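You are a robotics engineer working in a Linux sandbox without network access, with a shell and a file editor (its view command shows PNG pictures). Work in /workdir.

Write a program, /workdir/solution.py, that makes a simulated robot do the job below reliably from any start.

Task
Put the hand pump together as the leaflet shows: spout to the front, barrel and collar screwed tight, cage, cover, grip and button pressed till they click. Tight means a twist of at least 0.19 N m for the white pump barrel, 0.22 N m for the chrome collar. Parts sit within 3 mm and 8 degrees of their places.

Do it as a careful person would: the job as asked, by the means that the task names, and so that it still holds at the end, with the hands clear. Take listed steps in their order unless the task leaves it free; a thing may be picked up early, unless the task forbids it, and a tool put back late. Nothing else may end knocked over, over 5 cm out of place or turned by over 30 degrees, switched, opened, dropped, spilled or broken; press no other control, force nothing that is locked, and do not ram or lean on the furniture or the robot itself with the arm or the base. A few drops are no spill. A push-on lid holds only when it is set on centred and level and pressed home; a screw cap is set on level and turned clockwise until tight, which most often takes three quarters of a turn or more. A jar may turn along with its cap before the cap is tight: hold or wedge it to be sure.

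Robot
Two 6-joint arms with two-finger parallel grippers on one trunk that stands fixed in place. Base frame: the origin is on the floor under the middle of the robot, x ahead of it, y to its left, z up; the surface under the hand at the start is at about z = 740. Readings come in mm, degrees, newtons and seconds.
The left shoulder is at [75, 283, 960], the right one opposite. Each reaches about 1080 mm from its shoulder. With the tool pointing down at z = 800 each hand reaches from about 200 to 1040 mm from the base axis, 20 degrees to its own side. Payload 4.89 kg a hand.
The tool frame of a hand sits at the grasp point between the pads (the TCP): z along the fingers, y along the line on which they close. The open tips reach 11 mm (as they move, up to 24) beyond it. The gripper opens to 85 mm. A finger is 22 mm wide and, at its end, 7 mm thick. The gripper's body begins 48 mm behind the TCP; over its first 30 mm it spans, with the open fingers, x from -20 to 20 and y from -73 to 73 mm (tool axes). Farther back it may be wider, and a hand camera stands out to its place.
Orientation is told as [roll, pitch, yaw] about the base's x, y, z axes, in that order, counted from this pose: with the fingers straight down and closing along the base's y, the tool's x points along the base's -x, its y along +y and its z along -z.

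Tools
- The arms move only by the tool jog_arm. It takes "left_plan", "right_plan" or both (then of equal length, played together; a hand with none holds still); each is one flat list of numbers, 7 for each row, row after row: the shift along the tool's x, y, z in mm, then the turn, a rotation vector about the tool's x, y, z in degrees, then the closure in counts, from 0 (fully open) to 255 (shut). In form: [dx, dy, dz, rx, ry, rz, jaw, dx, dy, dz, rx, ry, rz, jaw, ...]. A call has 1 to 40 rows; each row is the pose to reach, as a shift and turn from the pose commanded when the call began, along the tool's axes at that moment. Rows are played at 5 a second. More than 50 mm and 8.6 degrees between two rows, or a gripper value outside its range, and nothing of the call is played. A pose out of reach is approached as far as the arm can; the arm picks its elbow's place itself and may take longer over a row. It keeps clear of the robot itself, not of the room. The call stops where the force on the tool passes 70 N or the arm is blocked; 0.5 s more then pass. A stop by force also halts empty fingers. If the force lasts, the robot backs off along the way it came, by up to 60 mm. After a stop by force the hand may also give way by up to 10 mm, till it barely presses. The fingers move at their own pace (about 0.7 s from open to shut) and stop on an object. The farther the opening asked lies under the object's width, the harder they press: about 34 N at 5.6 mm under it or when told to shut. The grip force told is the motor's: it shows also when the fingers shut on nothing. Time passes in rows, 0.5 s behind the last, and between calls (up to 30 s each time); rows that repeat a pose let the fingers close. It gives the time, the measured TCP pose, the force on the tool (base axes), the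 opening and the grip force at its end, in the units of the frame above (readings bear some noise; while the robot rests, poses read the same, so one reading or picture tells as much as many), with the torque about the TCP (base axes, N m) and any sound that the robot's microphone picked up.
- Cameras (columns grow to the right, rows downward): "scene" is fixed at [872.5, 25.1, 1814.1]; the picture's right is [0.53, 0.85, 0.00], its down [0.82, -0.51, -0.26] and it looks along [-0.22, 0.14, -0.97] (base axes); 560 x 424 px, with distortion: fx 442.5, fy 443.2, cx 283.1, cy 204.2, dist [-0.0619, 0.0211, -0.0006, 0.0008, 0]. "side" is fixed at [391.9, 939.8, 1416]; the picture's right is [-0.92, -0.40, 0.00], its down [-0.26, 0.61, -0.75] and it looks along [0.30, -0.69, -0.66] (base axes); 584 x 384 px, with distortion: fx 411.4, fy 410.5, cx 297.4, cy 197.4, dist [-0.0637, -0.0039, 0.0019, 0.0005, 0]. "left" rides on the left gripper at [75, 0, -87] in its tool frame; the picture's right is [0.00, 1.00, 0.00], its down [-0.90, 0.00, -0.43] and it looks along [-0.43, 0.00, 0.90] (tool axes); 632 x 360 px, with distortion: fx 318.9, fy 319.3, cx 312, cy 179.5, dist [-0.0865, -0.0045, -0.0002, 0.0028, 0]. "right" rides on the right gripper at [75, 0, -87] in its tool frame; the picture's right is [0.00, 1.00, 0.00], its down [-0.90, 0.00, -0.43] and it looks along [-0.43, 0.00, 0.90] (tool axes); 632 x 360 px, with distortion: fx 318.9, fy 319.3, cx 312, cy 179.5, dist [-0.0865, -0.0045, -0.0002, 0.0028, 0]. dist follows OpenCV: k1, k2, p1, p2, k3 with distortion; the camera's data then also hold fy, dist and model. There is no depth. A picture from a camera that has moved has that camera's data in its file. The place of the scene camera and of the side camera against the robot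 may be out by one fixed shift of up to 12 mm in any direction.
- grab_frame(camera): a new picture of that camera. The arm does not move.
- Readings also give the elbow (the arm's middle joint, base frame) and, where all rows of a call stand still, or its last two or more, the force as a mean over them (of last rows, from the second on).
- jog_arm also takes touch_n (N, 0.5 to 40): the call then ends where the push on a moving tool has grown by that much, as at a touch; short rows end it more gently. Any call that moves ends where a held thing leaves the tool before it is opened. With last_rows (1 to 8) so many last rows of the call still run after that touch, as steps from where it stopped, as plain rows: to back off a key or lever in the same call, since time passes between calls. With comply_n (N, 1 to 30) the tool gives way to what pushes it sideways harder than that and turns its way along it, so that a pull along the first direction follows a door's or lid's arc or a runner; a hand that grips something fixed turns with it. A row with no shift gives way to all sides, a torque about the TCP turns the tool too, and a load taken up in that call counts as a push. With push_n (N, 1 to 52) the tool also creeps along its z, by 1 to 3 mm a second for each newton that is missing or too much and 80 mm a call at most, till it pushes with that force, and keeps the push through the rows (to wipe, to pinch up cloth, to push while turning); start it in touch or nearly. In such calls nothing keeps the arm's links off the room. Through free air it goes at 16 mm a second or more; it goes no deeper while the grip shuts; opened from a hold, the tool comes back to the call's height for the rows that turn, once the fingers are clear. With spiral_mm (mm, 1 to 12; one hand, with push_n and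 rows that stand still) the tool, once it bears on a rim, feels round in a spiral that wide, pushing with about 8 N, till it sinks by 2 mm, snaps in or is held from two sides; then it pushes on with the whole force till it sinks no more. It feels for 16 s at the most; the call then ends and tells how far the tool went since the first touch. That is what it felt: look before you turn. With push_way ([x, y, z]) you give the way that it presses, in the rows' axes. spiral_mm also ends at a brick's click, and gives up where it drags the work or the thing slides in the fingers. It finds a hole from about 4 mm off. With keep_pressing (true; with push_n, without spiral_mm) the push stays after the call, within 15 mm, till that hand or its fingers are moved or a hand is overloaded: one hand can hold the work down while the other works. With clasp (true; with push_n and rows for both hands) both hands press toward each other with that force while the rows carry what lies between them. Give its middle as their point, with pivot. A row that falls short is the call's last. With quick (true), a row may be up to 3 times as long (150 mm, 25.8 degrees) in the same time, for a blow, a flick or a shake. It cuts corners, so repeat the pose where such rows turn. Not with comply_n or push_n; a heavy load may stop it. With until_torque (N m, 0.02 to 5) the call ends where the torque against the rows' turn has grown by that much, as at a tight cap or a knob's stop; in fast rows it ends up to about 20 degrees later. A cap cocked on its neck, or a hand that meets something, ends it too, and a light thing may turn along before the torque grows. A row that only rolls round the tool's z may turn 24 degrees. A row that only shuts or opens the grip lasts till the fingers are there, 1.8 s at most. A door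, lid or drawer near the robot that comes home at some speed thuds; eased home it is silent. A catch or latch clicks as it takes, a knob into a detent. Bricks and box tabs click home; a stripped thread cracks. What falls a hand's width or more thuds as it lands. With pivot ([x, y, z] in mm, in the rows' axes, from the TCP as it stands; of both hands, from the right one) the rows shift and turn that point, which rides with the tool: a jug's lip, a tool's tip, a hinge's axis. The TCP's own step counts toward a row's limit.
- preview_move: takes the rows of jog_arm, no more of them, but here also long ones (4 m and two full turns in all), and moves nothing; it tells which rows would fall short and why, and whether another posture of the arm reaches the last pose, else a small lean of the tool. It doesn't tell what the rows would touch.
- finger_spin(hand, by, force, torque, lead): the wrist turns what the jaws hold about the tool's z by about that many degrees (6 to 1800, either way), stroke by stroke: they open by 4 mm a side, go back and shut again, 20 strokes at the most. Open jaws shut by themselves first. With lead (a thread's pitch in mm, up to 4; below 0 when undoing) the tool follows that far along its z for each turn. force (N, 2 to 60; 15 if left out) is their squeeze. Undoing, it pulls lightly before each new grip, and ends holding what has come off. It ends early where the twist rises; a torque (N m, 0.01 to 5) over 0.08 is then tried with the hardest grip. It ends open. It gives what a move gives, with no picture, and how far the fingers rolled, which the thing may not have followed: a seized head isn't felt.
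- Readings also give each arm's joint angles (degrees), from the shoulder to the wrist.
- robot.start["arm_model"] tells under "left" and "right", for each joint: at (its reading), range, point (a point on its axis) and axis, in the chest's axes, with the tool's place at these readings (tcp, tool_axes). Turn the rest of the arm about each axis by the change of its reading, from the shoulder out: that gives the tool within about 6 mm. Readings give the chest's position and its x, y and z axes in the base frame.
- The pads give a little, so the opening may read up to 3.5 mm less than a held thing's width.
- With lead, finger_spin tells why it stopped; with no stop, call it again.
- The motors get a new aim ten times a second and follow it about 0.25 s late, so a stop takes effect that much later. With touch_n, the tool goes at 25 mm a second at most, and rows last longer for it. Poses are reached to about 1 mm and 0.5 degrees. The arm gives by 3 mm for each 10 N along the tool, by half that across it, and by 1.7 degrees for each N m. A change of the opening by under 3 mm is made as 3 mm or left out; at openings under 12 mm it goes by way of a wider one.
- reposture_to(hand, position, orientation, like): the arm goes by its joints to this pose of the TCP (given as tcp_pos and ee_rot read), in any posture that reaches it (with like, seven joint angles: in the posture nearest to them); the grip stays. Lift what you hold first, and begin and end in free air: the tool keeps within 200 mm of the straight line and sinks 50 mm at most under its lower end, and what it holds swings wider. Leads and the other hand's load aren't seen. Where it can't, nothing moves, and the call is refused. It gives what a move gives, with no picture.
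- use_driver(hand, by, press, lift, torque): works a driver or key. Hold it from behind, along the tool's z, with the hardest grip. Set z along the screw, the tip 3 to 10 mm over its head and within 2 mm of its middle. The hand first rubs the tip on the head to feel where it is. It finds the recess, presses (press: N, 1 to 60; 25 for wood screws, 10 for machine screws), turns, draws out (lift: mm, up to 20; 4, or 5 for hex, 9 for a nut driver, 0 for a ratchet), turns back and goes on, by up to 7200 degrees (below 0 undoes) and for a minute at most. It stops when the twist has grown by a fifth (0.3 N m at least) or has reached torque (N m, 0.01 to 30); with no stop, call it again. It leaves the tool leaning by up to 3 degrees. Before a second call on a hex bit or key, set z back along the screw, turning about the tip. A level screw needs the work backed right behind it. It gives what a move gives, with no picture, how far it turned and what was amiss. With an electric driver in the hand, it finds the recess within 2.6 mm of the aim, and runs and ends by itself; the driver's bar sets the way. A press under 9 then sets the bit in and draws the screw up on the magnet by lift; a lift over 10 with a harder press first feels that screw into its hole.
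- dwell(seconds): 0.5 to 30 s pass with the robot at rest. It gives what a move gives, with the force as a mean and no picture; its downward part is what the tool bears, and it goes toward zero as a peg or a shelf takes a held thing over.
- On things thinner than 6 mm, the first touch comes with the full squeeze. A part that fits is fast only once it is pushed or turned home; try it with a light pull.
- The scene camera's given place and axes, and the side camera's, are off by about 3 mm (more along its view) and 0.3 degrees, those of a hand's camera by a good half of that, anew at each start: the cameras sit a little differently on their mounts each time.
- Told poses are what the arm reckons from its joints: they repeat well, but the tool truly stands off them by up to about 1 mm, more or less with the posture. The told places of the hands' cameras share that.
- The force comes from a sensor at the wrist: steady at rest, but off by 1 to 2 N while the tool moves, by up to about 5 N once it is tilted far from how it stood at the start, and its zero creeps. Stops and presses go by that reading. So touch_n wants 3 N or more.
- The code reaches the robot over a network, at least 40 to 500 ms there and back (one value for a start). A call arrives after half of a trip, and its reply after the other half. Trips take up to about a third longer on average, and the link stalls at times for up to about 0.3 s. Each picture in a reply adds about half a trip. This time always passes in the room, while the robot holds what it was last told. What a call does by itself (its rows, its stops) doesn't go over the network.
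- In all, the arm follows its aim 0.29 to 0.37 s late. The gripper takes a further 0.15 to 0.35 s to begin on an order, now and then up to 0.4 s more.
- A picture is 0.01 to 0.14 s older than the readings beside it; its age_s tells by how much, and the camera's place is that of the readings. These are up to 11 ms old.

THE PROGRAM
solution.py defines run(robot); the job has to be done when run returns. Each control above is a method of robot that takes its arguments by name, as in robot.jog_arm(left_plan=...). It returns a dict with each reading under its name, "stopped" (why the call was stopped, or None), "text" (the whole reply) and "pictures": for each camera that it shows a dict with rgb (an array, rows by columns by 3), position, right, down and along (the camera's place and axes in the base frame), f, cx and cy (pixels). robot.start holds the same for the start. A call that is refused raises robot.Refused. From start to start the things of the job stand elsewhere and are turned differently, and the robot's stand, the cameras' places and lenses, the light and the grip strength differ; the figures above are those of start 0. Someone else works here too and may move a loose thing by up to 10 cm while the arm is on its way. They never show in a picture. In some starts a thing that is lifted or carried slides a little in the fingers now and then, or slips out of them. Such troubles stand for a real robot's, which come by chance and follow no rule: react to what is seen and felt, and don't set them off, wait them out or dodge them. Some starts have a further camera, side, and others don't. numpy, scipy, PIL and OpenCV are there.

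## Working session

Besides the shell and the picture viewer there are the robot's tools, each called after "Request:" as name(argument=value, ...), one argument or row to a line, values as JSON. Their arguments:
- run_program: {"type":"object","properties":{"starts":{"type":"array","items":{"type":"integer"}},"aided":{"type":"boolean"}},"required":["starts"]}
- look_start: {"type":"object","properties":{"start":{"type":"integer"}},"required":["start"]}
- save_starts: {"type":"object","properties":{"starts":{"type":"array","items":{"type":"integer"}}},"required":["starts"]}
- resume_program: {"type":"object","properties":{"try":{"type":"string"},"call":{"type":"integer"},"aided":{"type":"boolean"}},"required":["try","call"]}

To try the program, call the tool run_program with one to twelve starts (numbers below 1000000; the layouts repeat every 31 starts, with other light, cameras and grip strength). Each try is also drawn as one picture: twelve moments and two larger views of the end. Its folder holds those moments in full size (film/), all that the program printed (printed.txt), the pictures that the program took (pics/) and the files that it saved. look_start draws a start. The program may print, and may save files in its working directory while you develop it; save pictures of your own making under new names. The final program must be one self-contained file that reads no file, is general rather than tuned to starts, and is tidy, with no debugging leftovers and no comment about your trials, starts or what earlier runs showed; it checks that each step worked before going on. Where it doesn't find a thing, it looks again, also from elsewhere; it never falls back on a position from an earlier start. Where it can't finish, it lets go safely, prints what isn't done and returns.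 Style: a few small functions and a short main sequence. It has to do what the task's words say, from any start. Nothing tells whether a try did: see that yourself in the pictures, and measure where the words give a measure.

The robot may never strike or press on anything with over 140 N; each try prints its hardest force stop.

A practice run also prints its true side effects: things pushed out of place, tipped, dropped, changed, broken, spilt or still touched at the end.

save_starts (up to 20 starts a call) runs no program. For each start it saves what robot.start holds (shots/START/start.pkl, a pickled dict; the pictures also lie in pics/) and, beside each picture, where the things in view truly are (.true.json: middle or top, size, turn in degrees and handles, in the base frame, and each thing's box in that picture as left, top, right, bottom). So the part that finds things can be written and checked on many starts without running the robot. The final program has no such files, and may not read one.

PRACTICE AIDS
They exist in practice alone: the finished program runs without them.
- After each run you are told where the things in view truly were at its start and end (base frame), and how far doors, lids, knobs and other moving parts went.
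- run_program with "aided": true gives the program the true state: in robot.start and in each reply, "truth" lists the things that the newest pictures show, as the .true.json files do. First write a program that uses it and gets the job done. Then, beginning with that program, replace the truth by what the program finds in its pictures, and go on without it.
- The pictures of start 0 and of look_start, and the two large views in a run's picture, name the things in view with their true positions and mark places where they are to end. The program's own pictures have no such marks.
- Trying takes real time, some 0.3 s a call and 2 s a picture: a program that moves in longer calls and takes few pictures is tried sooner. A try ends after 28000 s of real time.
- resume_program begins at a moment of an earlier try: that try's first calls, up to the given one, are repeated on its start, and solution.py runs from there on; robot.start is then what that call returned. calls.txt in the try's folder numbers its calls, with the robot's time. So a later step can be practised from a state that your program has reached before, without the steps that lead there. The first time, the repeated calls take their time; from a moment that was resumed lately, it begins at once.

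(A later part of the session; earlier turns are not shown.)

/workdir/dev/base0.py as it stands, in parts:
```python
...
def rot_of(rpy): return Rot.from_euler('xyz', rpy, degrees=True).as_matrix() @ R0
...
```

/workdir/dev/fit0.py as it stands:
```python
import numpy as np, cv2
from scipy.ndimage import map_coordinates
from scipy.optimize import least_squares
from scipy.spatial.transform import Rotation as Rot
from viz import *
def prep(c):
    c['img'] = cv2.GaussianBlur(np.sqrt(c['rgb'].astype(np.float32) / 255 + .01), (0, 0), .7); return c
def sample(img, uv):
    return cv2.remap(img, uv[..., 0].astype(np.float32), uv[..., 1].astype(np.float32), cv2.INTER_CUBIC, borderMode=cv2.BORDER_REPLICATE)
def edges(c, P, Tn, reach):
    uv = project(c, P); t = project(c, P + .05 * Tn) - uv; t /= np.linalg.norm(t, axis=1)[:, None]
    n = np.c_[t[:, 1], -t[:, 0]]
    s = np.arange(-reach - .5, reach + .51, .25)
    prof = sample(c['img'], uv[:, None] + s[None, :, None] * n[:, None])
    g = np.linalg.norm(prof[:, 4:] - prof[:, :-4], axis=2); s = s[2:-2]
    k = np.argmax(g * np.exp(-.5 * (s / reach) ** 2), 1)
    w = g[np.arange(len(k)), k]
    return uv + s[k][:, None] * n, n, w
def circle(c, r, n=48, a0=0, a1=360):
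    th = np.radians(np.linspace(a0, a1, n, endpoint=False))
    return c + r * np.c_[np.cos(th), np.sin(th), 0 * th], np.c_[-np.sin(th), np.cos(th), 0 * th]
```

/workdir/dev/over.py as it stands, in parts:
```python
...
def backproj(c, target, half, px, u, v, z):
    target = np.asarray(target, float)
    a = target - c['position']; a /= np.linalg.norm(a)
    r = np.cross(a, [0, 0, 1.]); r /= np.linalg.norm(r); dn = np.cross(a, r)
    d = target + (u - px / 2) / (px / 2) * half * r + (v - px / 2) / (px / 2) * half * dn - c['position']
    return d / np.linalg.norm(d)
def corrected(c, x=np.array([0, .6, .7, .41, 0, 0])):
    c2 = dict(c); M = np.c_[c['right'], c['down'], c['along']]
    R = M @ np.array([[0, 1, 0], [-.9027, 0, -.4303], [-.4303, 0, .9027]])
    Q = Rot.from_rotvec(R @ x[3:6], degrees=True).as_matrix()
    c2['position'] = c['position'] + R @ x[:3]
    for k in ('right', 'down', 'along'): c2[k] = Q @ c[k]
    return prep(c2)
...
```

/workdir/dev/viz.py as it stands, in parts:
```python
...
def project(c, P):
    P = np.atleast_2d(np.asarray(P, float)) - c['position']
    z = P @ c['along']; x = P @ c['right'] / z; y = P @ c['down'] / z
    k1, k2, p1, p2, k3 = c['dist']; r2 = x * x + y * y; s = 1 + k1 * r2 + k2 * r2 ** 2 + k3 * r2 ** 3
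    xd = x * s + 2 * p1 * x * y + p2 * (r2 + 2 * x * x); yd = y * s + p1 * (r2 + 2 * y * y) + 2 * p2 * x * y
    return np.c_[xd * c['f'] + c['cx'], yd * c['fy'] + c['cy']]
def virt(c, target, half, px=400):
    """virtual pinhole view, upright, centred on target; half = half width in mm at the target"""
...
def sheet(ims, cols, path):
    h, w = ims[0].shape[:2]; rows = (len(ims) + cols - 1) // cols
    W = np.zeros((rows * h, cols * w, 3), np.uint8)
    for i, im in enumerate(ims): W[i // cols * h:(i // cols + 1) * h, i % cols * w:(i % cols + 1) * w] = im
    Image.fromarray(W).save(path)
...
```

View /tmp/s.png

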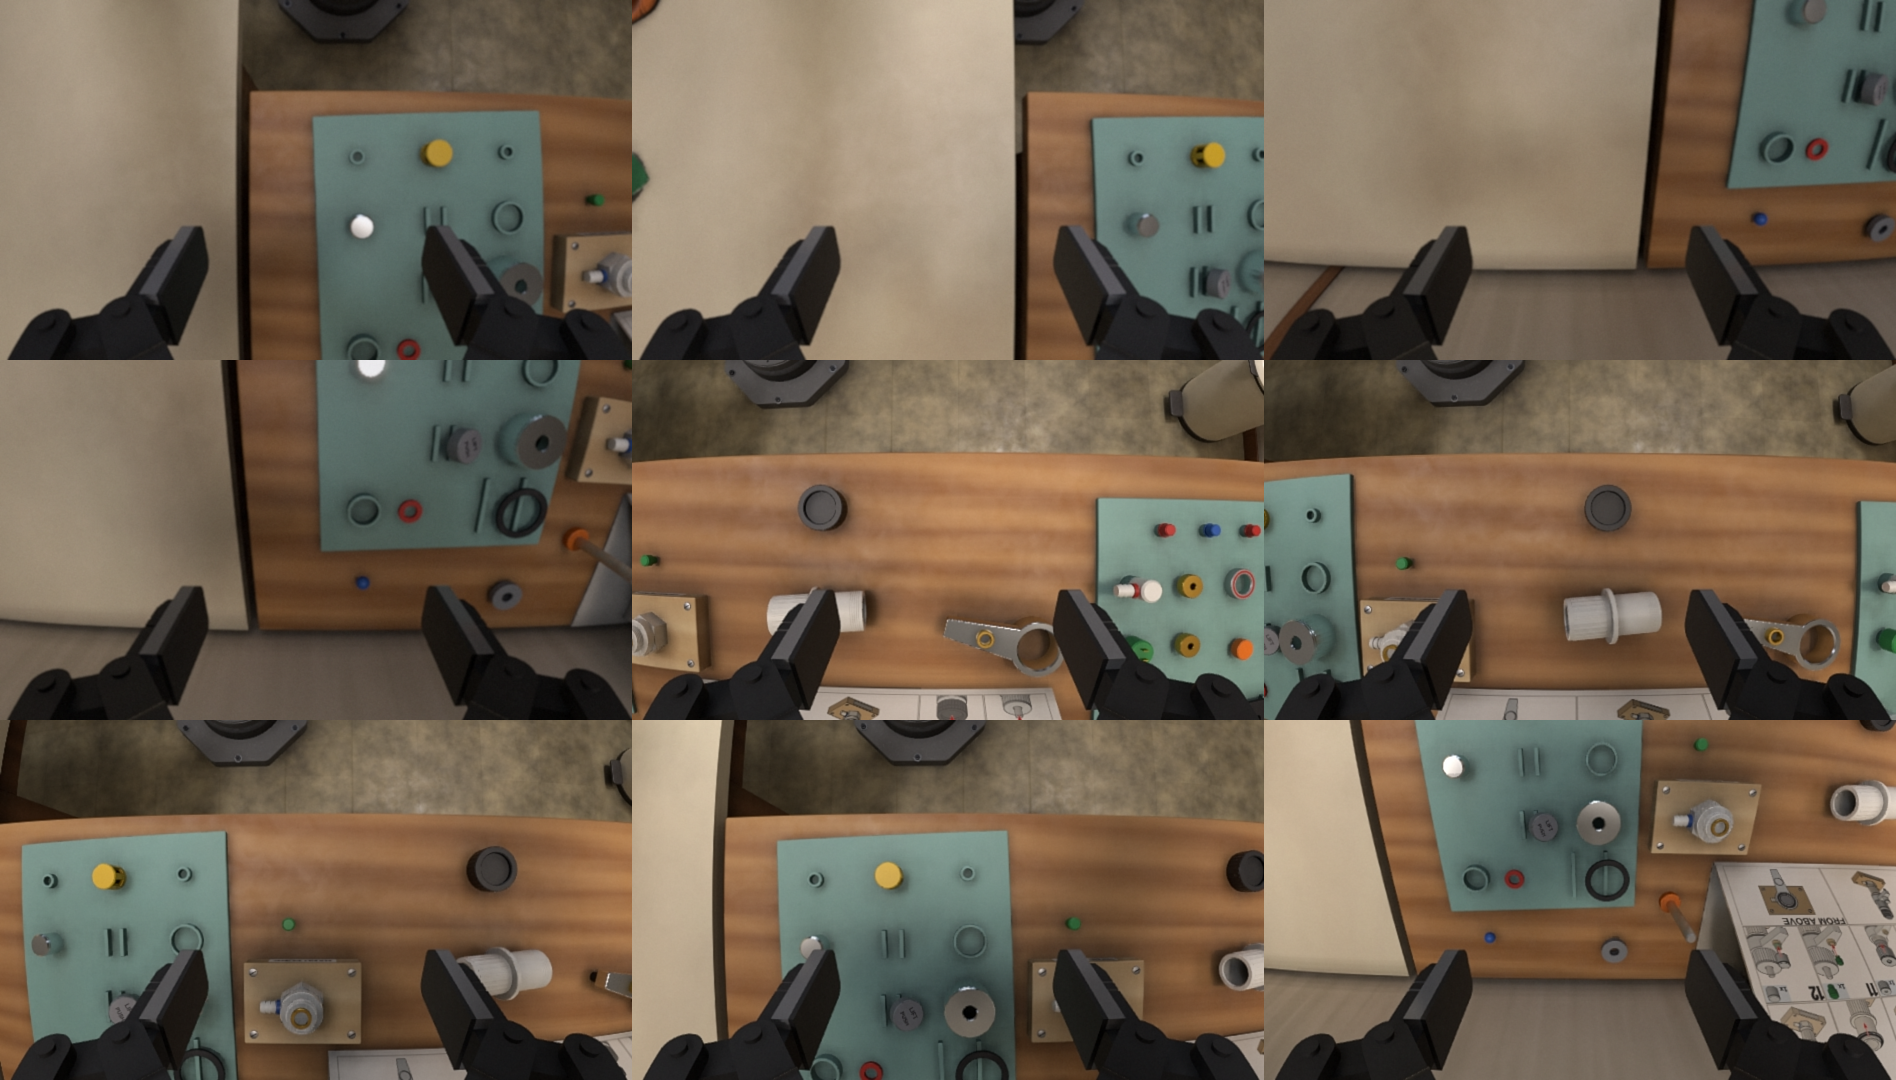

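```bash
cd /workdir/dev; cat > data.py <<'E'
import pickle, glob, numpy as np
from scipy.spatial.transform import Rotation as Rot
NAMES={'blue valve ball':'ball','black gasket':'gasket','chrome spout':'spout','green outlet valve':'valve','orange plunger':'plunger','grey guide bush':'bush','red rod seal':'seal','yellow ball cage':'cage','white pump barrel':'barrel','chrome valve cover':'cover','chrome collar':'collar','black ribbed grip':'grip','grey grip button':'button','hand pump leaflet':'leaflet','small draining board':'board'}
def survey(s):
    d=pickle.load(open(glob.glob(f'/workdir/runs/01[789]_start{s}/survey.pkl')[0],'rb'))
    T={}
    for L in [d['start']['truth']]+[v['truth'] for v in d['views']]:
        for t in L: T[NAMES.get(t['name'],t['name'])]=t
    return d['views'],T,d['start']
E
cat > /tmp/a.py <<'E'
import sys; sys.path.insert(0,'/workdir/dev')
from viz import *; from data import *
acc=[]
for s in range(31):
    V,T,_=survey(s)
    if 'board' not in T: print('no board',s,list(T)[-3:]); continue
    b=T['board']; a=np.radians(b['yaw']+90); M=np.array([[np.cos(a),-np.sin(a)],[np.sin(a),np.cos(a)]])
    U,W=np.meshgrid(np.arange(-170,170,.5),np.arange(-140,330,.5),indexing='ij')
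    P=np.c_[np.c_[U.ravel(),W.ravel()]@M.T+b['centre'][:2],np.full(U.size,754)]
    for c in (V[0],V[3],V[7],V[8],V[6]):
        uv=project(c,P).reshape(*U.shape,2).astype(np.float32)
        im=cv2.remap(c['rgb'],uv[...,0],uv[...,1],cv2.INTER_CUBIC).astype(np.float16)
        bad=(uv[...,0]<0)|(uv[...,0]>631)|(uv[...,1]<0)|(uv[...,1]>359)|((uv[...,1]>222)&(abs(uv[...,0]-312)>70))
        im[bad]=np.nan; acc.append(im[:, :600])
    if s in (0,1): print(b, [ (k,v) for k,v in T.items() if k in('spout',)])
m=np.nanmedian(np.array(acc[::2]),0)
Image.fromarray(np.nan_to_num(m.astype(np.float32)).clip(0,255).astype(np.uint8)).resize((1200,1360),Image.BICUBIC).save('/tmp/s.png')
E
python3 /tmp/a.py 2>&1 | grep -v Warn
```

```text
{'name': 'small draining board', 'centre': [744.0, -5.0, 750.0], 'size': [250.0, 300.0, 20.0], 'yaw': -90.0, 'tilt': 0, 'foot_top_z': [740.0, 760.0]} [('spout', {'name': 'chrome spout', 'centre': [685.0, 623.0, 758.0], 'size': [56.0, 125.0, 36.0], 'yaw': 79.0, 'tilt': 0, 'foot_top_z': [740.0, 776.0]})]
{'name': 'small draining board', 'centre': [858.0, -58.0, 750.0], 'size': [250.0, 300.0, 20.0], 'yaw': -87.0, 'tilt': 0, 'foot_top_z': [740.0, 760.0]} [('spout', {'name': 'chrome spout', 'centre': [748.0, 523.0, 758.0], 'size': [56.0, 125.0, 36.0], 'yaw': -47.0, 'tilt': 0, 'foot_top_z': [740.0, 776.0]})]
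```

View /tmp/s.png

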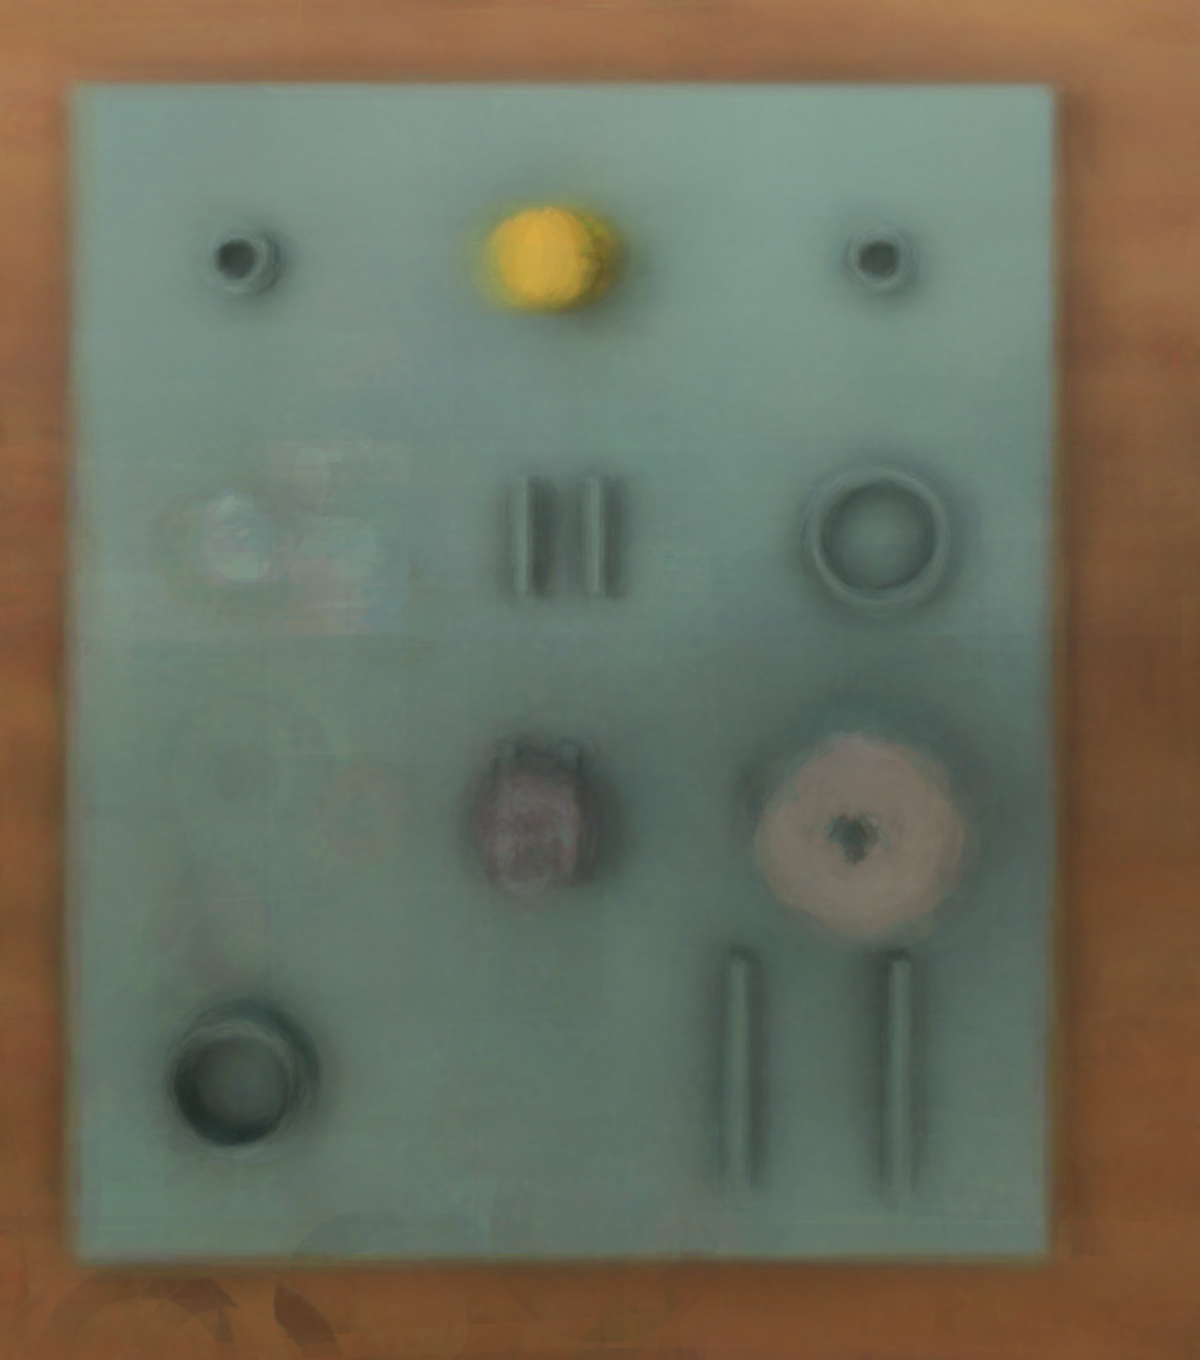

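```bash
cd /workdir/dev; cat > /tmp/a.py <<'E'
import sys; sys.path.insert(0,'/workdir/dev')
from viz import *; from data import *
import matplotlib; matplotlib.use('Agg'); import matplotlib.pyplot as plt
TOP={'ball':(0,4,7),'gasket':(23,25,2),'valve':(0,4,9),'plunger':(9,11,-39),'bush':(10,15,8),'seal':(8.5,10.5,2.5),'cage':(0,9,11),'barrel':(16,18,45),'cover':(0,8,11.5),'collar':(11,20,17),'grip':(0,20,8),'button':(0,13,7)}
rng=np.random.default_rng(0); S={k:[] for k in list(TOP)+['wood','board']}
def get(c,P):
    uv=project(c,P); ok=(uv[:,0]>2)&(uv[:,0]<629)&(uv[:,1]>2)&(uv[:,1]<357)&~((uv[:,1]>218)&(abs(uv[:,0]-312)>70))
    uv=np.round(uv[ok]).astype(int); return c['rgb'][uv[:,1],uv[:,0]].astype(float)+4
ref=[]
for s in range(31):
    V,T,_=survey(s); b=np.array(T['board']['centre'])
    for c in V:
        B=get(c,b+np.c_[rng.uniform(-135,135,300),rng.uniform(-105,105,300),np.full(300,-2)])
        W=get(c,b+np.c_[rng.uniform(-150,-70,300),rng.uniform(150,500,300),np.full(300,-10)])
        if len(B)<60: continue
        m=np.median(np.log(B),0); ref.append((s,c['side']=='left',m[0]-m[1],m[2]-m[1],np.exp(m[1])))
        f=lambda X:np.log(X)-m
        S['board'].append(f(B[:30])); S['wood'].append(f(W[:60]))
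        for k,(r0,r1,z) in TOP.items():
            t=T[k]
            if t['tilt']>5 and k!='ball': continue
            a=rng.uniform(0,6.3,12); r=rng.uniform(r0,r1,12)
            S[k].append(f(get(c,np.array(t['centre'])+np.c_[r*np.cos(a),r*np.sin(a),np.full(12,z)])))
ref=np.array(ref)
fig,ax=plt.subplots(2,2,figsize=(17,13))
cols=dict(ball='b',gasket='k',valve='g',plunger='orange',bush='purple',seal='r',cage='y',barrel='pink',cover='c',collar='m',grip='navy',button='gray',wood='saddlebrown',board='teal')
for k,v in S.items():
    X=np.vstack(v); X=X[rng.permutation(len(X))[:900]]
    ax[0,0].scatter(X[:,0]-X[:,1],X[:,2]-X[:,1],s=3,c=cols[k],label=k); ax[0,1].scatter(X[:,0]-X[:,1],X[:,1],s=3,c=cols[k])
    print(k,np.round(np.percentile(np.c_[X[:,0]-X[:,1],X[:,2]-X[:,1],X[:,1]],[5,50,95],axis=0).T,2).tolist())
ax[0,0].legend(); ax[0,0].grid(); ax[0,1].grid()
ax[1,0].scatter(ref[:,2],ref[:,3],c=ref[:,0]*2+ref[:,1],cmap='tab20'); ax[1,1].scatter(ref[:,0]+.4*ref[:,1],ref[:,4])
plt.tight_layout(); plt.savefig('/tmp/s.png',dpi=90)
E
python3 /tmp/a.py 2>&1 | grep -v Warn
```

```text
Traceback (most recent call last):
  File "/tmp/a.py", line 3, in <module>
    import matplotlib; matplotlib.use('Agg'); import matplotlib.pyplot as plt
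    ^^^^^^^^^^^^^^^^^
ModuleNotFoundError: No module named 'matplotlib'
```

View /tmp/s.png

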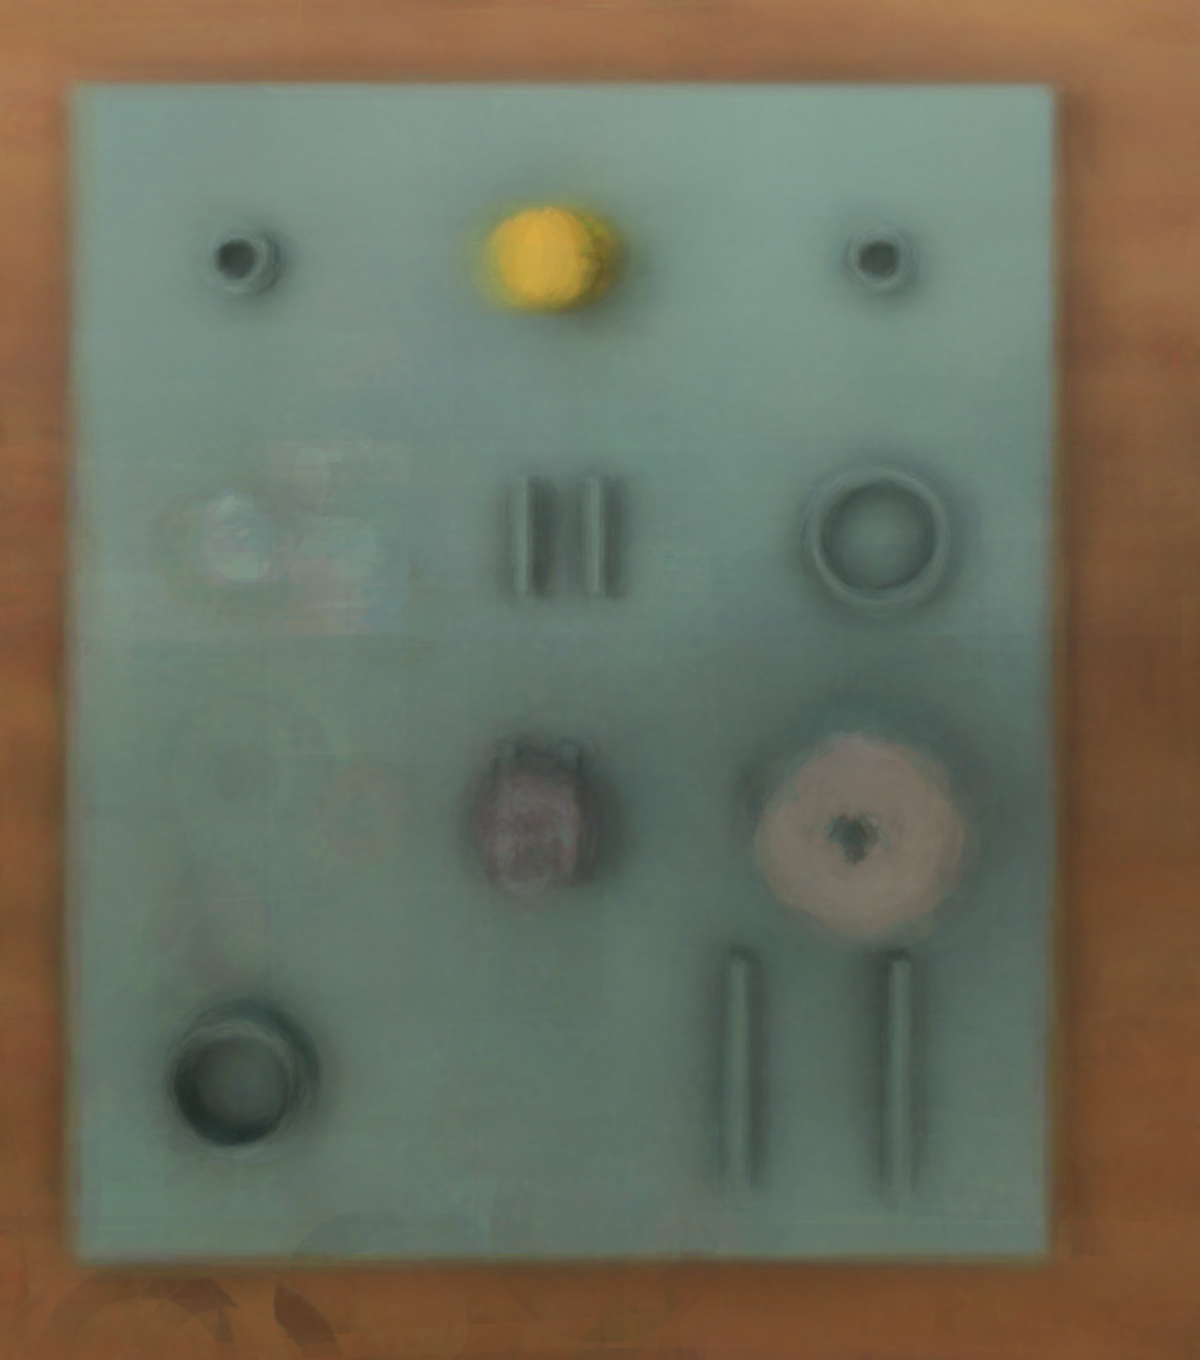

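```bash
cd /workdir/dev; python3 - <<'E'
s=open('/tmp/a.py').read()
s=s.replace("import matplotlib; matplotlib.use('Agg'); import matplotlib.pyplot as plt\n","")
s=s[:s.index("fig,ax=")]+'''
cols=dict(ball=(0,0,255),gasket=(0,0,0),valve=(0,160,0),plunger=(255,140,0),bush=(130,0,160),seal=(255,0,0),cage=(200,200,0),barrel=(255,150,200),cover=(0,220,255),collar=(255,0,255),grip=(0,0,110),button=(128,128,128),wood=(140,70,20),board=(0,128,128))
im=np.full((700,1400,3),255,np.uint8)
for g in np.arange(-1.5,2.1,.5):
    cv2.line(im,(int(280+g*200),0),(int(280+g*200),700),(220,220,220)); cv2.line(im,(int(980+g*200),0),(int(980+g*200),700),(220,220,220)); cv2.line(im,(0,int(300-g*200)),(1400,int(300-g*200)),(220,220,220))
for i,(k,v) in enumerate(S.items()):
    X=np.vstack(v); X=X[rng.permutation(len(X))[:700]]; cv2.putText(im,k,(5,15+14*i),0,.45,cols[k])
    for x in X:
        cv2.circle(im,(int(280+(x[0]-x[1])*200),int(300-(x[2]-x[1])*200)),1,cols[k],-1); cv2.circle(im,(int(980+(x[0]-x[1])*200),int(300-x[1]*200)),1,cols[k],-1)
    print(k,np.round(np.percentile(np.c_[X[:,0]-X[:,1],X[:,2]-X[:,1],X[:,1]],[5,50,95],axis=0).T,2).tolist())
print('board ref',np.round(np.percentile(ref[:,2:],[0,5,50,95,100],axis=0).T,2))
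Image.fromarray(im).save('/tmp/s2.png')
'''
open('/tmp/a.py','w').write(s)
E
python3 /tmp/a.py 2>&1 | grep -v Warn
```

```text
ball [[-0.33, -0.19, 0.38], [-0.03, 0.59, 0.67], [-0.83, -0.48, -0.1]]
gasket [[0.11, 0.29, 0.48], [-0.25, -0.0, 0.08], [-1.48, -1.11, -0.46]]
valve [[-0.62, -0.4, 0.07], [-0.57, -0.44, -0.25], [-0.33, -0.09, 0.18]]
plunger [[0.26, 0.8, 0.91], [-1.01, -0.63, -0.05], [-0.95, -0.48, -0.17]]
bush [[0.16, 0.2, 0.24], [0.01, 0.06, 0.11], [-0.52, -0.18, 0.09]]
seal [[0.58, 1.11, 1.38], [-0.32, -0.06, 0.04], [-1.44, -0.88, -0.32]]
cage [[0.25, 0.38, 0.42], [-1.19, -0.85, -0.52], [0.13, 0.23, 0.43]]
barrel [[-0.0, 0.23, 0.54], [-0.34, 0.0, 0.05], [-0.68, 0.16, 0.4]]
cover [[0.09, 0.2, 0.25], [-0.04, 0.03, 0.14], [-0.49, 0.09, 0.87]]
collar [[0.17, 0.22, 0.27], [-0.06, 0.0, 0.06], [-0.49, -0.12, 0.48]]
grip [[-0.02, 0.25, 0.51], [-0.33, 0.01, 0.08], [-1.34, -0.85, 0.11]]
button [[0.17, 0.22, 0.25], [0.04, 0.08, 0.11], [-0.52, -0.1, 0.03]]
wood [[-0.02, 0.49, 0.57], [-0.39, -0.29, 0.03], [-0.84, -0.27, 0.16]]
board [[-0.06, -0.01, 0.2], [-0.04, 0.0, 0.04], [-0.55, 0.01, 0.19]]
board ref [[-2.6000e-01 -2.2000e-01 -1.6000e-01 -9.0000e-02  4.0000e-01]
 [-4.6000e-01 -1.9000e-01 -1.0000e-01 -3.0000e-02  0.0000e+00]
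 [ 7.0000e+01  9.0450e+01  1.2800e+02  1.7365e+02  2.0500e+02]]
```

View /tmp/s2.png

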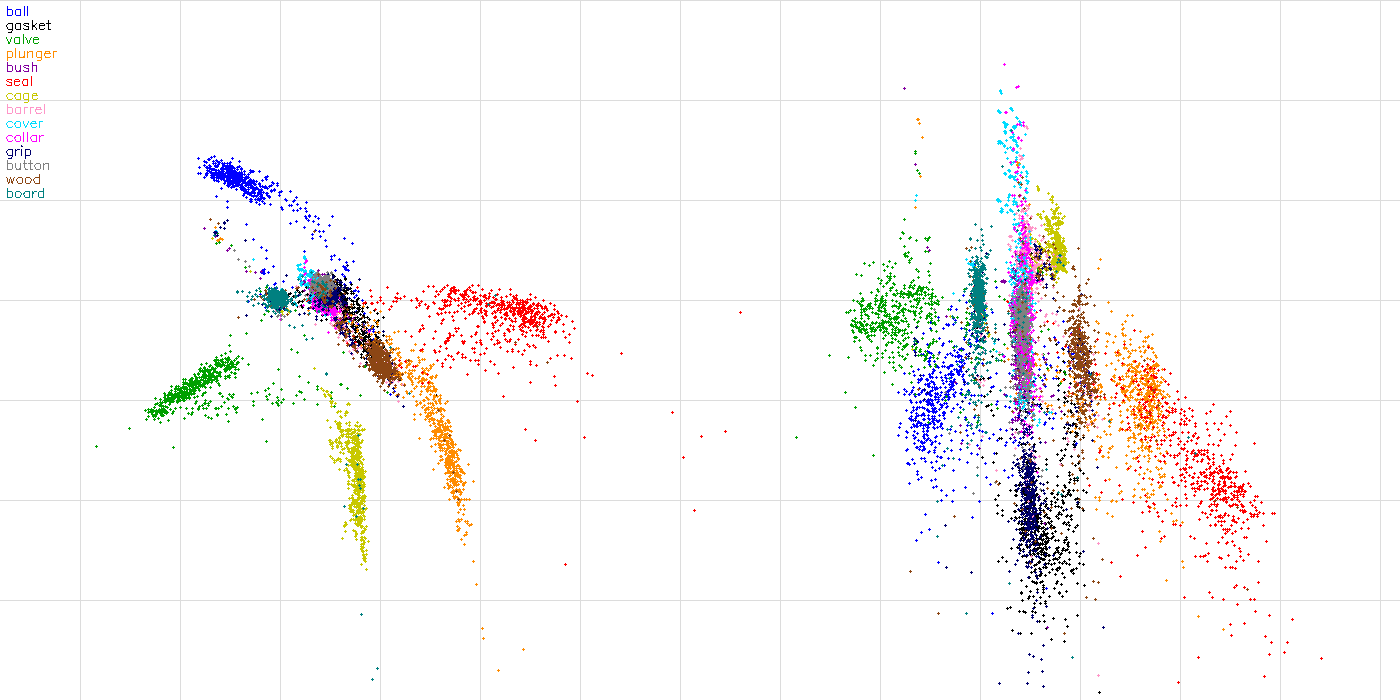

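```bash
cd /workdir/dev
cat > /tmp/a.py <<'E'
import sys; sys.path.insert(0,'/workdir/dev')
from viz import *; from data import *; from base0 import rot_of
np.set_printoptions(precision=2,suppress=True,linewidth=160)
MT=np.array([[0,1,0],[-.9027,0,-.4303],[-.4303,0,.9027]])
for s in (1,10,19):
    V,T,st=survey(s)
    for side in('left','right'):
        c=st['pictures'][side]; c.update(p=np.array(st[side+'_tcp_pos']),R=rot_of(st[side+'_ee_rot']),side=side)
        out=[]
        for c in [c]+[v for v in V if v['side']==side]:
            R=np.c_[c['right'],c['down'],c['along']]@MT
            out.append(np.r_[c['position']-R@[75,0,-87.]-c['p'],Rot.from_matrix(c['R'].T@R).as_rotvec(degrees=True)])
        out=np.array(out); print(s,side,out[0],'|',out[1:].mean(0),out[1:].std(0))
B=pickle.load(open('/workdir/runs/005_start0/base.pkl','rb')); F=pickle.load(open('/workdir/runs/005_start0/fingers.pkl','rb'))
print(type(B),len(B),type(B[0]),B[0].keys() if isinstance(B[0],dict) else [type(x) for x in B[0]]); print(type(F),len(F),[type(x) for x in F[0]] if not isinstance(F[0],dict) else F[0].keys())
P=pickle.load(open('/workdir/runs/004_start0/parts.pkl','rb')); print(type(P),len(P), list(P)[:2] if isinstance(P,dict) else [type(x) for x in P[0]])
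E
python3 /tmp/a.py 2>&1 | cut -c1-400
```

```text
1 left [ 0.17 -0.78  0.74  0.01 -0.11 -0.1 ] | [-0.02 -0.76  0.4   0.05 -0.1  -0.07] [0.12 0.21 0.28 0.05 0.04 0.02]
1 right [-0.83 -0.88  0.55  0.03 -0.04 -0.04] | [-0.33 -0.8   0.81  0.02 -0.12 -0.06] [0.32 0.24 0.12 0.02 0.04 0.05]
10 left [0.42 1.26 0.29 0.04 0.03 0.09] | [ 0.01  1.16  0.44 -0.01 -0.01  0.03] [0.36 0.43 0.17 0.09 0.04 0.03]
10 right [ 0.83  1.19  0.7  -0.03  0.02  0.08] | [ 0.7   1.49  0.65 -0.04 -0.03  0.04] [0.13 0.24 0.2  0.07 0.06 0.02]
19 left [0.4  0.93 0.6  0.04 0.   0.01] | [0.44 0.82 0.26 0.04 0.03 0.02] [0.16 0.45 0.18 0.13 0.03 0.03]
19 right [1.26 0.77 0.96 0.02 0.03 0.  ] | [ 0.72  0.79  0.85 -0.06  0.05 -0.03] [0.38 0.08 0.32 0.1  0.05 0.04]
<class 'list'> 8 <class 'tuple'> [<class 'dict'>, <class 'numpy.ndarray'>, <class 'numpy.ndarray'>]
<class 'list'> 8 [<class 'dict'>, <class 'numpy.ndarray'>, <class 'numpy.ndarray'>, <class 'float'>]
<class 'tuple'> 2 [<class 'str'>, <class 'str'>, <class 'str'>, <class 'str'>, <class 'str'>, <class 'str'>, <class 'str'>, <class 'str'>, <class 'str'>, <class 'str'>, <class 'str'>, <class 'str'>, <class 'str'>, <class 'str'>, <class 'str'>]
```

```bash
cd /workdir/src; cat > a_shapes.py <<'E'
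"""Puts the hand pump together: the left hand fits the parts, the right hand fetches far ones."""
import itertools

import cv2
import numpy as np
from scipy.spatial import ConvexHull
from scipy.spatial.transform import Rotation

TABLE = 740.0
UP = np.array([0.0, 0.0, 1.0])
DOWN = np.diag([-1.0, 1.0, -1.0])


class Trouble(Exception):
    """A step did not work."""


# ---------------------------------------------------------------- geometry

def norm(v):
    return np.linalg.norm(v, axis=-1)


def unit(v):
    return v / np.maximum(norm(v), 1e-9)[..., None]


def turn(degrees):
    """Rotation matrices of rotation vectors."""
    degrees = np.array(degrees, float)
    return Rotation.from_rotvec(degrees.reshape(-1, 3), degrees=True).as_matrix().reshape(degrees.shape + (3,))


def about(axis, degrees):
    return turn(np.multiply.outer(degrees, np.eye(3)["xyz".index(axis)]))


def angle(a, b):
    return np.degrees(np.arctan2(norm(np.cross(a, b)), np.sum(a * b, -1)))


def pose(position, rotation=np.eye(3)):
    """4 x 4 poses; positions and rotations may be stacks."""
    position, rotation = np.asarray(position, float), np.asarray(rotation, float)
    T = np.zeros(np.broadcast_shapes(position.shape[:-1], rotation.shape[:-2]) + (4, 4))
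    T[..., :3, :3], T[..., :3, 3], T[..., 3, 3] = rotation, position, 1
    return T


def shifted(T, by):
    return pose(T[..., :3, 3] + by, T[..., :3, :3])


def carry(T, points):
    """Points given in the frame T, told in the outer frame."""
    return np.asarray(points, float) @ np.swapaxes(T[..., :3, :3], -1, -2) + (T[..., None, :3, 3] if T.ndim > 2 else T[:3, 3])


def into(T, points):
    return (points - T[:3, 3]) @ T[:3, :3]


def grid(*axes):
    return np.array(list(itertools.product(*axes)), float)


class Tube:
    """A hollow or solid cylinder along z."""

    def __init__(self, inner, outer, low, high, x=0.0):
        self.inner, self.outer, self.low, self.high = inner, outer, low, high
        self.origin = np.array([x, 0.0, 0.0])
        self.corners = np.vstack([self.circle(outer, z, 12)[0] for z in (low, high)])

    def circle(self, radius, z, count):
        a = np.arange(count) * 2 * np.pi / count
        return self.origin + np.c_[radius * np.cos(a), radius * np.sin(a), 0 * a + z], np.c_[-np.sin(a), np.cos(a), 0 * a]

    def rims(self):
        return [(self.origin[0], r, z) for r in (self.inner, self.outer) if r for z in (self.low, self.high)]

    def distance(self, P):
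        r = np.hypot(P[..., 0] - self.origin[0], P[..., 1])
        side = np.maximum(r - self.outer, self.inner - r) if self.inner else r - self.outer
        end = np.maximum(P[..., 2] - self.high, self.low - P[..., 2])
        return np.hypot(np.maximum(side, 0), np.maximum(end, 0)) + np.minimum(np.maximum(side, end), 0)

    def blocks(self, P, eye, slack):
        """Whether the body, less some slack, lies between the points and the eye."""
        D, P = eye - P, P - self.origin
        ends = np.sort(np.subtract.outer([self.low + slack, self.high - slack], P[:, 2]) / (D[:, 2] + 1e-9), 0)
        first, last = np.maximum(ends[0], 0), np.minimum(ends[1], 1)
        nearest = np.clip(-np.sum(P[:, :2] * D[:, :2], 1) / (np.sum(D[:, :2] ** 2, 1) + 1e-9), first, last)
        r = [norm(P[:, :2] + t[:, None] * D[:, :2]) for t in (nearest, first, last)]
        return (first < last) & (r[0] < self.outer - slack) & (np.maximum(r[1], r[2]) > self.inner + slack * bool(self.inner))

    def outline(self, eye, step, joints):
        lines = [self.circle(r, z, int(2 * np.pi * r / step) + 4) for x, r, z in self.rims() if (x, r, z) not in joints]
        x, y = (eye - self.origin)[:2]
        if np.hypot(x, y) > self.outer:
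            z = np.arange(self.low + step / 2, self.high, step)
            for a in np.arctan2(y, x) + np.array([-1, 1]) * np.arccos(self.outer / np.hypot(x, y)):
                lines.append((self.origin + np.c_[0 * z + self.outer * np.cos(a), 0 * z + self.outer * np.sin(a), z], np.outer(0 * z + 1, UP)))
        return lines


class Sphere:
    def __init__(self, radius):
        self.radius, self.middle = radius, UP * radius
        self.corners = self.middle + radius * unit(grid((-1, 0, 1), (-1, 0, 1), (-1, 0, 1)))

    def rims(self):
        return []

    def distance(self, P):
        return norm(P - self.middle) - self.radius

    def blocks(self, P, eye, slack):
        D = eye - P
        t = np.clip(np.sum((self.middle - P) * D, 1) / np.sum(D * D, 1), 0, 1)
        return self.distance(P + t[:, None] * D) < -slack

    def outline(self, eye, step, joints):
        sight, sine = unit(eye - self.middle), self.radius / norm(eye - self.middle)
        u = unit(np.cross(sight, [0.3, 0.5, 0.8]))
        a = np.arange(0, 2 * np.pi, step / self.radius)
        out = np.outer(np.cos(a), u) + np.outer(np.sin(a), np.cross(sight, u))
        return [(self.middle + self.radius * (sine * sight + np.sqrt(1 - sine ** 2) * out), np.cross(sight, out))]


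class Hull:
    """The convex body round some corners."""

    def __init__(self, corners):
        self.corners = np.asarray(corners, float)
        hull = ConvexHull(self.corners)
        self.planes = np.unique(hull.equations.round(6), axis=0)
        self.edges = [self.corners[np.delete(hull.simplices[i], k)] for (i, k), j in np.ndenumerate(hull.neighbors)
                      if i < j and hull.equations[i, :3] @ hull.equations[j, :3] < 0.99]

    def rims(self):
        return []

    def distance(self, P):
        return np.max(P @ self.planes[:, :3].T + self.planes[:, 3], -1)

    def blocks(self, P, eye, slack):
        rate = (eye - P) @ self.planes[:, :3].T + 1e-9
        t = -(P @ self.planes[:, :3].T + self.planes[:, 3] + slack) / rate
        return np.where(rate < 0, t, 0).max(1).clip(0) < np.where(rate > 0, t, 1).min(1).clip(None, 1)

    def outline(self, eye, step, joints):
        lines = []
        for a, b in self.edges:
            t = np.arange(step / 2, norm(b - a), step)
            lines.append((a + np.outer(t, unit(b - a)), np.outer(0 * t + 1, unit(b - a))))
        return lines


def box(xs, ys, zs):
    return Hull(grid(xs, ys, zs))


class Shape:
    """A rigid thing made of simple bodies."""

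    def __init__(self, *bodies):
        self.bodies = bodies
        self.corners = np.vstack([b.corners for b in bodies])
        self.middle = (self.corners.min(0) + self.corners.max(0)) / 2
        self.radius = norm(self.corners - self.middle).max()
        self.height = self.corners[:, 2].max()
        rims = [rim for b in bodies for rim in b.rims()]
        self.joints = {rim for rim in rims if rims.count(rim) > 1}

    def distance(self, P):
        return np.min([b.distance(P) for b in self.bodies], 0)

    def blocks(self, P, eye, slack=0.1):
        return np.any([b.blocks(P, eye, slack) for b in self.bodies], 0)

    def outline(self, eye, step):
        """Points and directions of the edges that show from the eye."""
        P, T = map(np.vstack, zip(*[line for b in self.bodies for line in b.outline(eye, step, self.joints)]))
        shows = ~self.blocks(P, eye)
        return P[shows], T[shows]
E
cd ../dev; cat > /tmp/a.py <<'E'
import sys; sys.path[:0]=['/workdir/dev','/workdir/src']
from over import *
B=pickle.load(open('/workdir/runs/005_start0/base.pkl','rb'))
ims=[]
for c,p,R in B[:8]:
    c=corrected(c); print(np.round(c['position']))
for i in (0,2,5,7):
    c=corrected(B[i][0]); ims.append(virt(c,[744.3,229.6,770],85,700))
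sheet(ims,2,'/tmp/s.png')
E
python3 /tmp/a.py
```

```text
[706. 230. 932.]
[737. 173. 933.]
[801. 172. 933.]
[843. 222. 966.]
[844. 226. 966.]
[770. 229. 972.]
[643. 230. 842.]
[673. 148. 842.]
```

View /tmp/s.png

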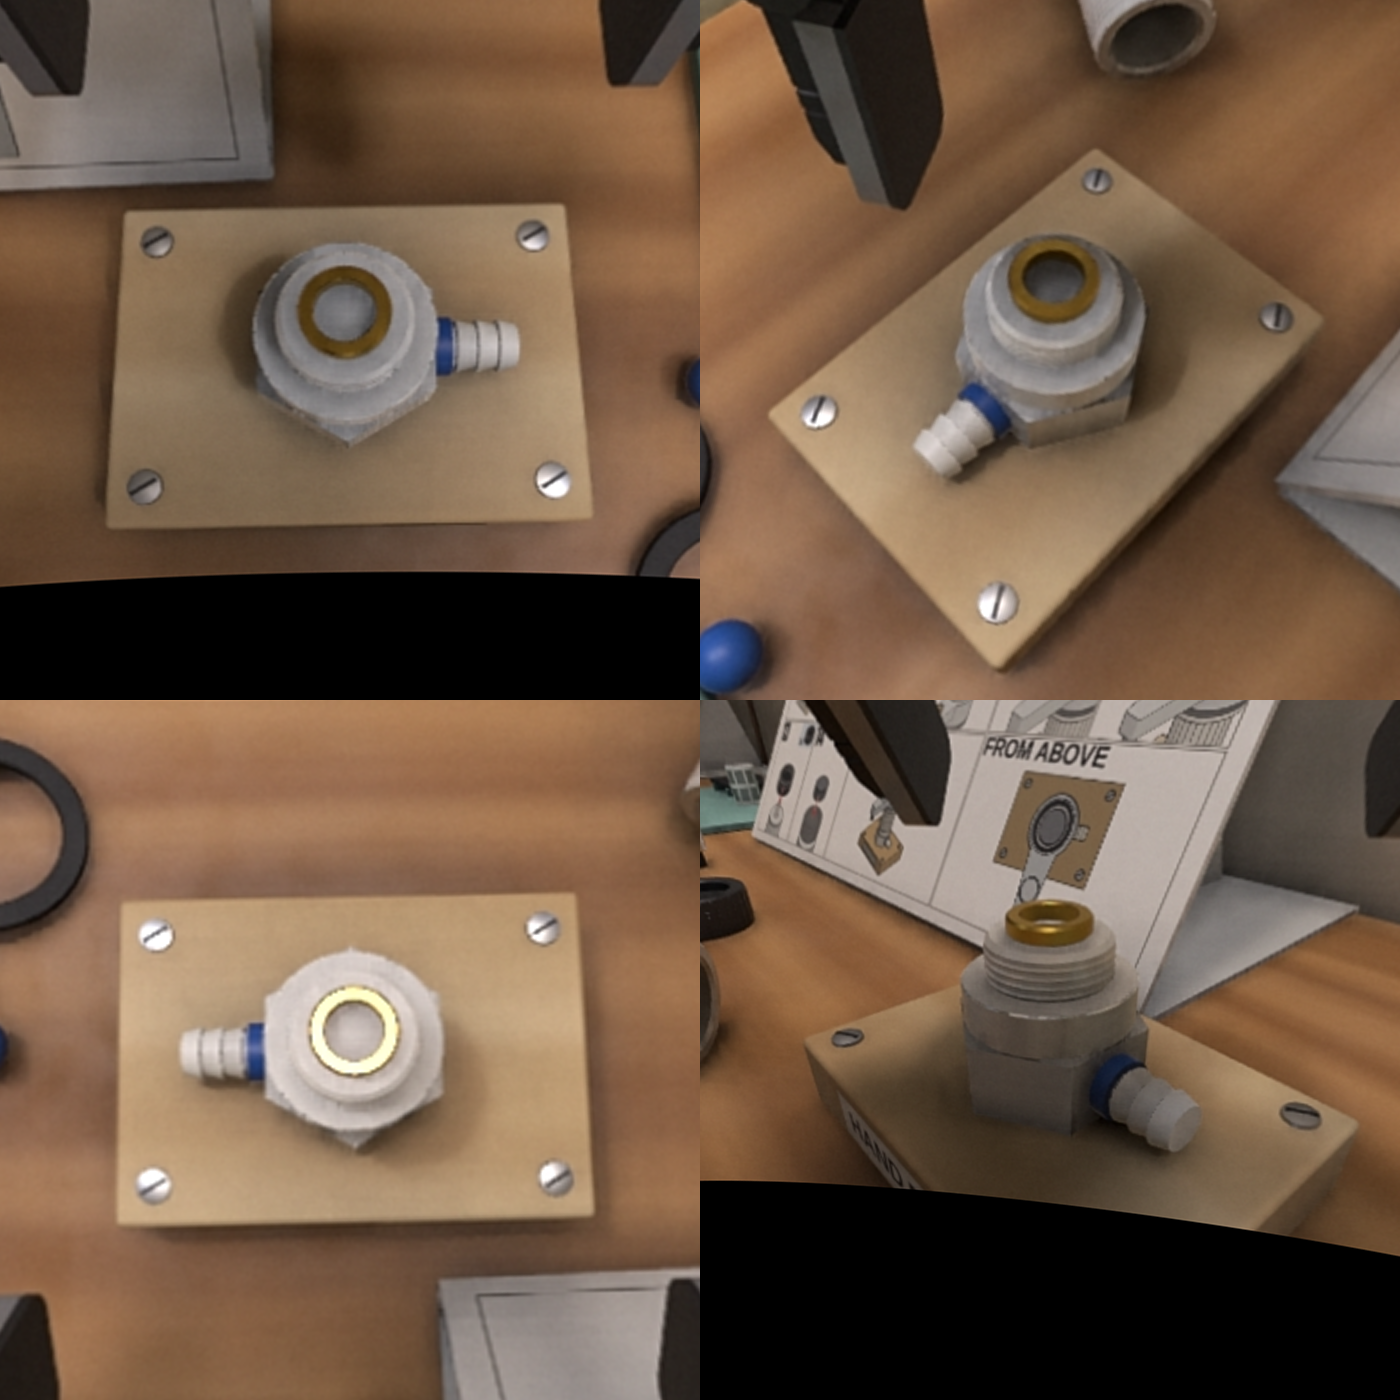

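```bash
cd /workdir/dev; cat > /tmp/a.py <<'E'
import sys; sys.path[:0]=['/workdir/dev','/workdir/src']
from over import *
np.set_printoptions(precision=1,suppress=True,linewidth=160)
B=pickle.load(open('/workdir/runs/005_start0/base.pkl','rb')); tg=[744.3,229.6,770]
def tri(obs):
    A=np.zeros((3,3)); b=np.zeros(3)
    for i,u,v in obs:
        c=corrected(B[i][0]); d=backproj(c,tg,85,700,u,v,0); M=np.eye(3)-np.outer(d,d); A+=M; b+=M@c['position']
    return np.linalg.solve(A,b)-[744.3,229.6,740]
for o in ([(0,124,211),(5,595,515),(2,625,320),(7,343+0,0)][:3],[(0,566,205),(5,117,526),(2,301,671),(7,659,425)],[(0,593,517),(5,122,202),(2,67,413)],[(0,107,527),(5,576,193),(2,397,147),(7,104,345)],
          [(0,520,343),(5,180,353),(2,228,462),(7,482,428)],[(0,350,444),(5,351,247),(7,265,347)],[(0,272,178),(5,440,580),(2,577,483)]): print(tri(o))
P=pickle.load(open('/workdir/runs/004_start0/parts.pkl','rb')); print(type(P[0]),type(P[1]),len(P[1])); 
v=P[1]; print([ (type(x), len(x)) for x in v][:3] if not isinstance(v,dict) else list(v))
print([type(y) for y in v[0]])
E
python3 /tmp/a.py 2>&1 | cut -c1-400
```

```text
[41.6 60.  20.9]
[ 41.9 -58.6  20.5]
[-40.6 -58.1  21.2]
[-40.7  60.   20.1]
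[  0.3 -40.2  31.9]
[-23.3   0.6  40.4]
[59.1 22.6  4.6]
<class 'dict'> <class 'dict'> 28
[('chrome spout', 0), ('chrome spout', 1), ('black ribbed grip', 0), ('black ribbed grip', 1), ('white pump barrel', 0), ('white pump barrel', 1), ('base', 0), ('base', 1), ('blue valve ball', 0), ('blue valve ball', 1), ('black gasket', 0), ('black gasket', 1), ('green outlet valve', 0), ('green outlet valve', 1), ('red rod seal', 0), ('red rod seal', 1), ('chrome collar', 0), ('chrome collar', 1
Traceback (most recent call last):
  File "/tmp/a.py", line 14, in <module>
    print([type(y) for y in v[0]])
                            ~^^^
KeyError: 0
```

```bash
cd /workdir/dev; cat > /tmp/a.py <<'E'
import sys; sys.path[:0]=['/workdir/dev','/workdir/src']
from over import *
P=pickle.load(open('/workdir/runs/004_start0/parts.pkl','rb'))[1]
x=P[('chrome spout',0)]; print(type(x), [type(y) for y in x] if not isinstance(x,dict) else x.keys())
g=lambda x: x if isinstance(x,dict) else x[0]
ims=[virt(corrected(g(P[('chrome spout',i)])),[685,623,758],75,600) for i in (0,1)]
import glob
for f in sorted(glob.glob('/workdir/runs/016_start0/pics/*left.png'))[-4:-2]:
    ims.append(np.array(Image.open(f).convert('RGB').crop((132,0,492,360)).resize((600,600),Image.BICUBIC)))
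sheet(ims,2,'/tmp/s.png')
F=pickle.load(open('/workdir/runs/005_start0/fingers.pkl','rb')); print([f[3] for f in F])
E
python3 /tmp/a.py 2>&1 | cut -c1-400
```

```text
<class 'dict'> dict_keys(['position', 'right', 'down', 'along', 'f', 'cx', 'cy', 'fy', 'dist', 'model', 'age_s', 'rgb'])
[85.3, 68.3, 52.4, 35.1, 18.4, 11.1, 8.9, 0.0]
```

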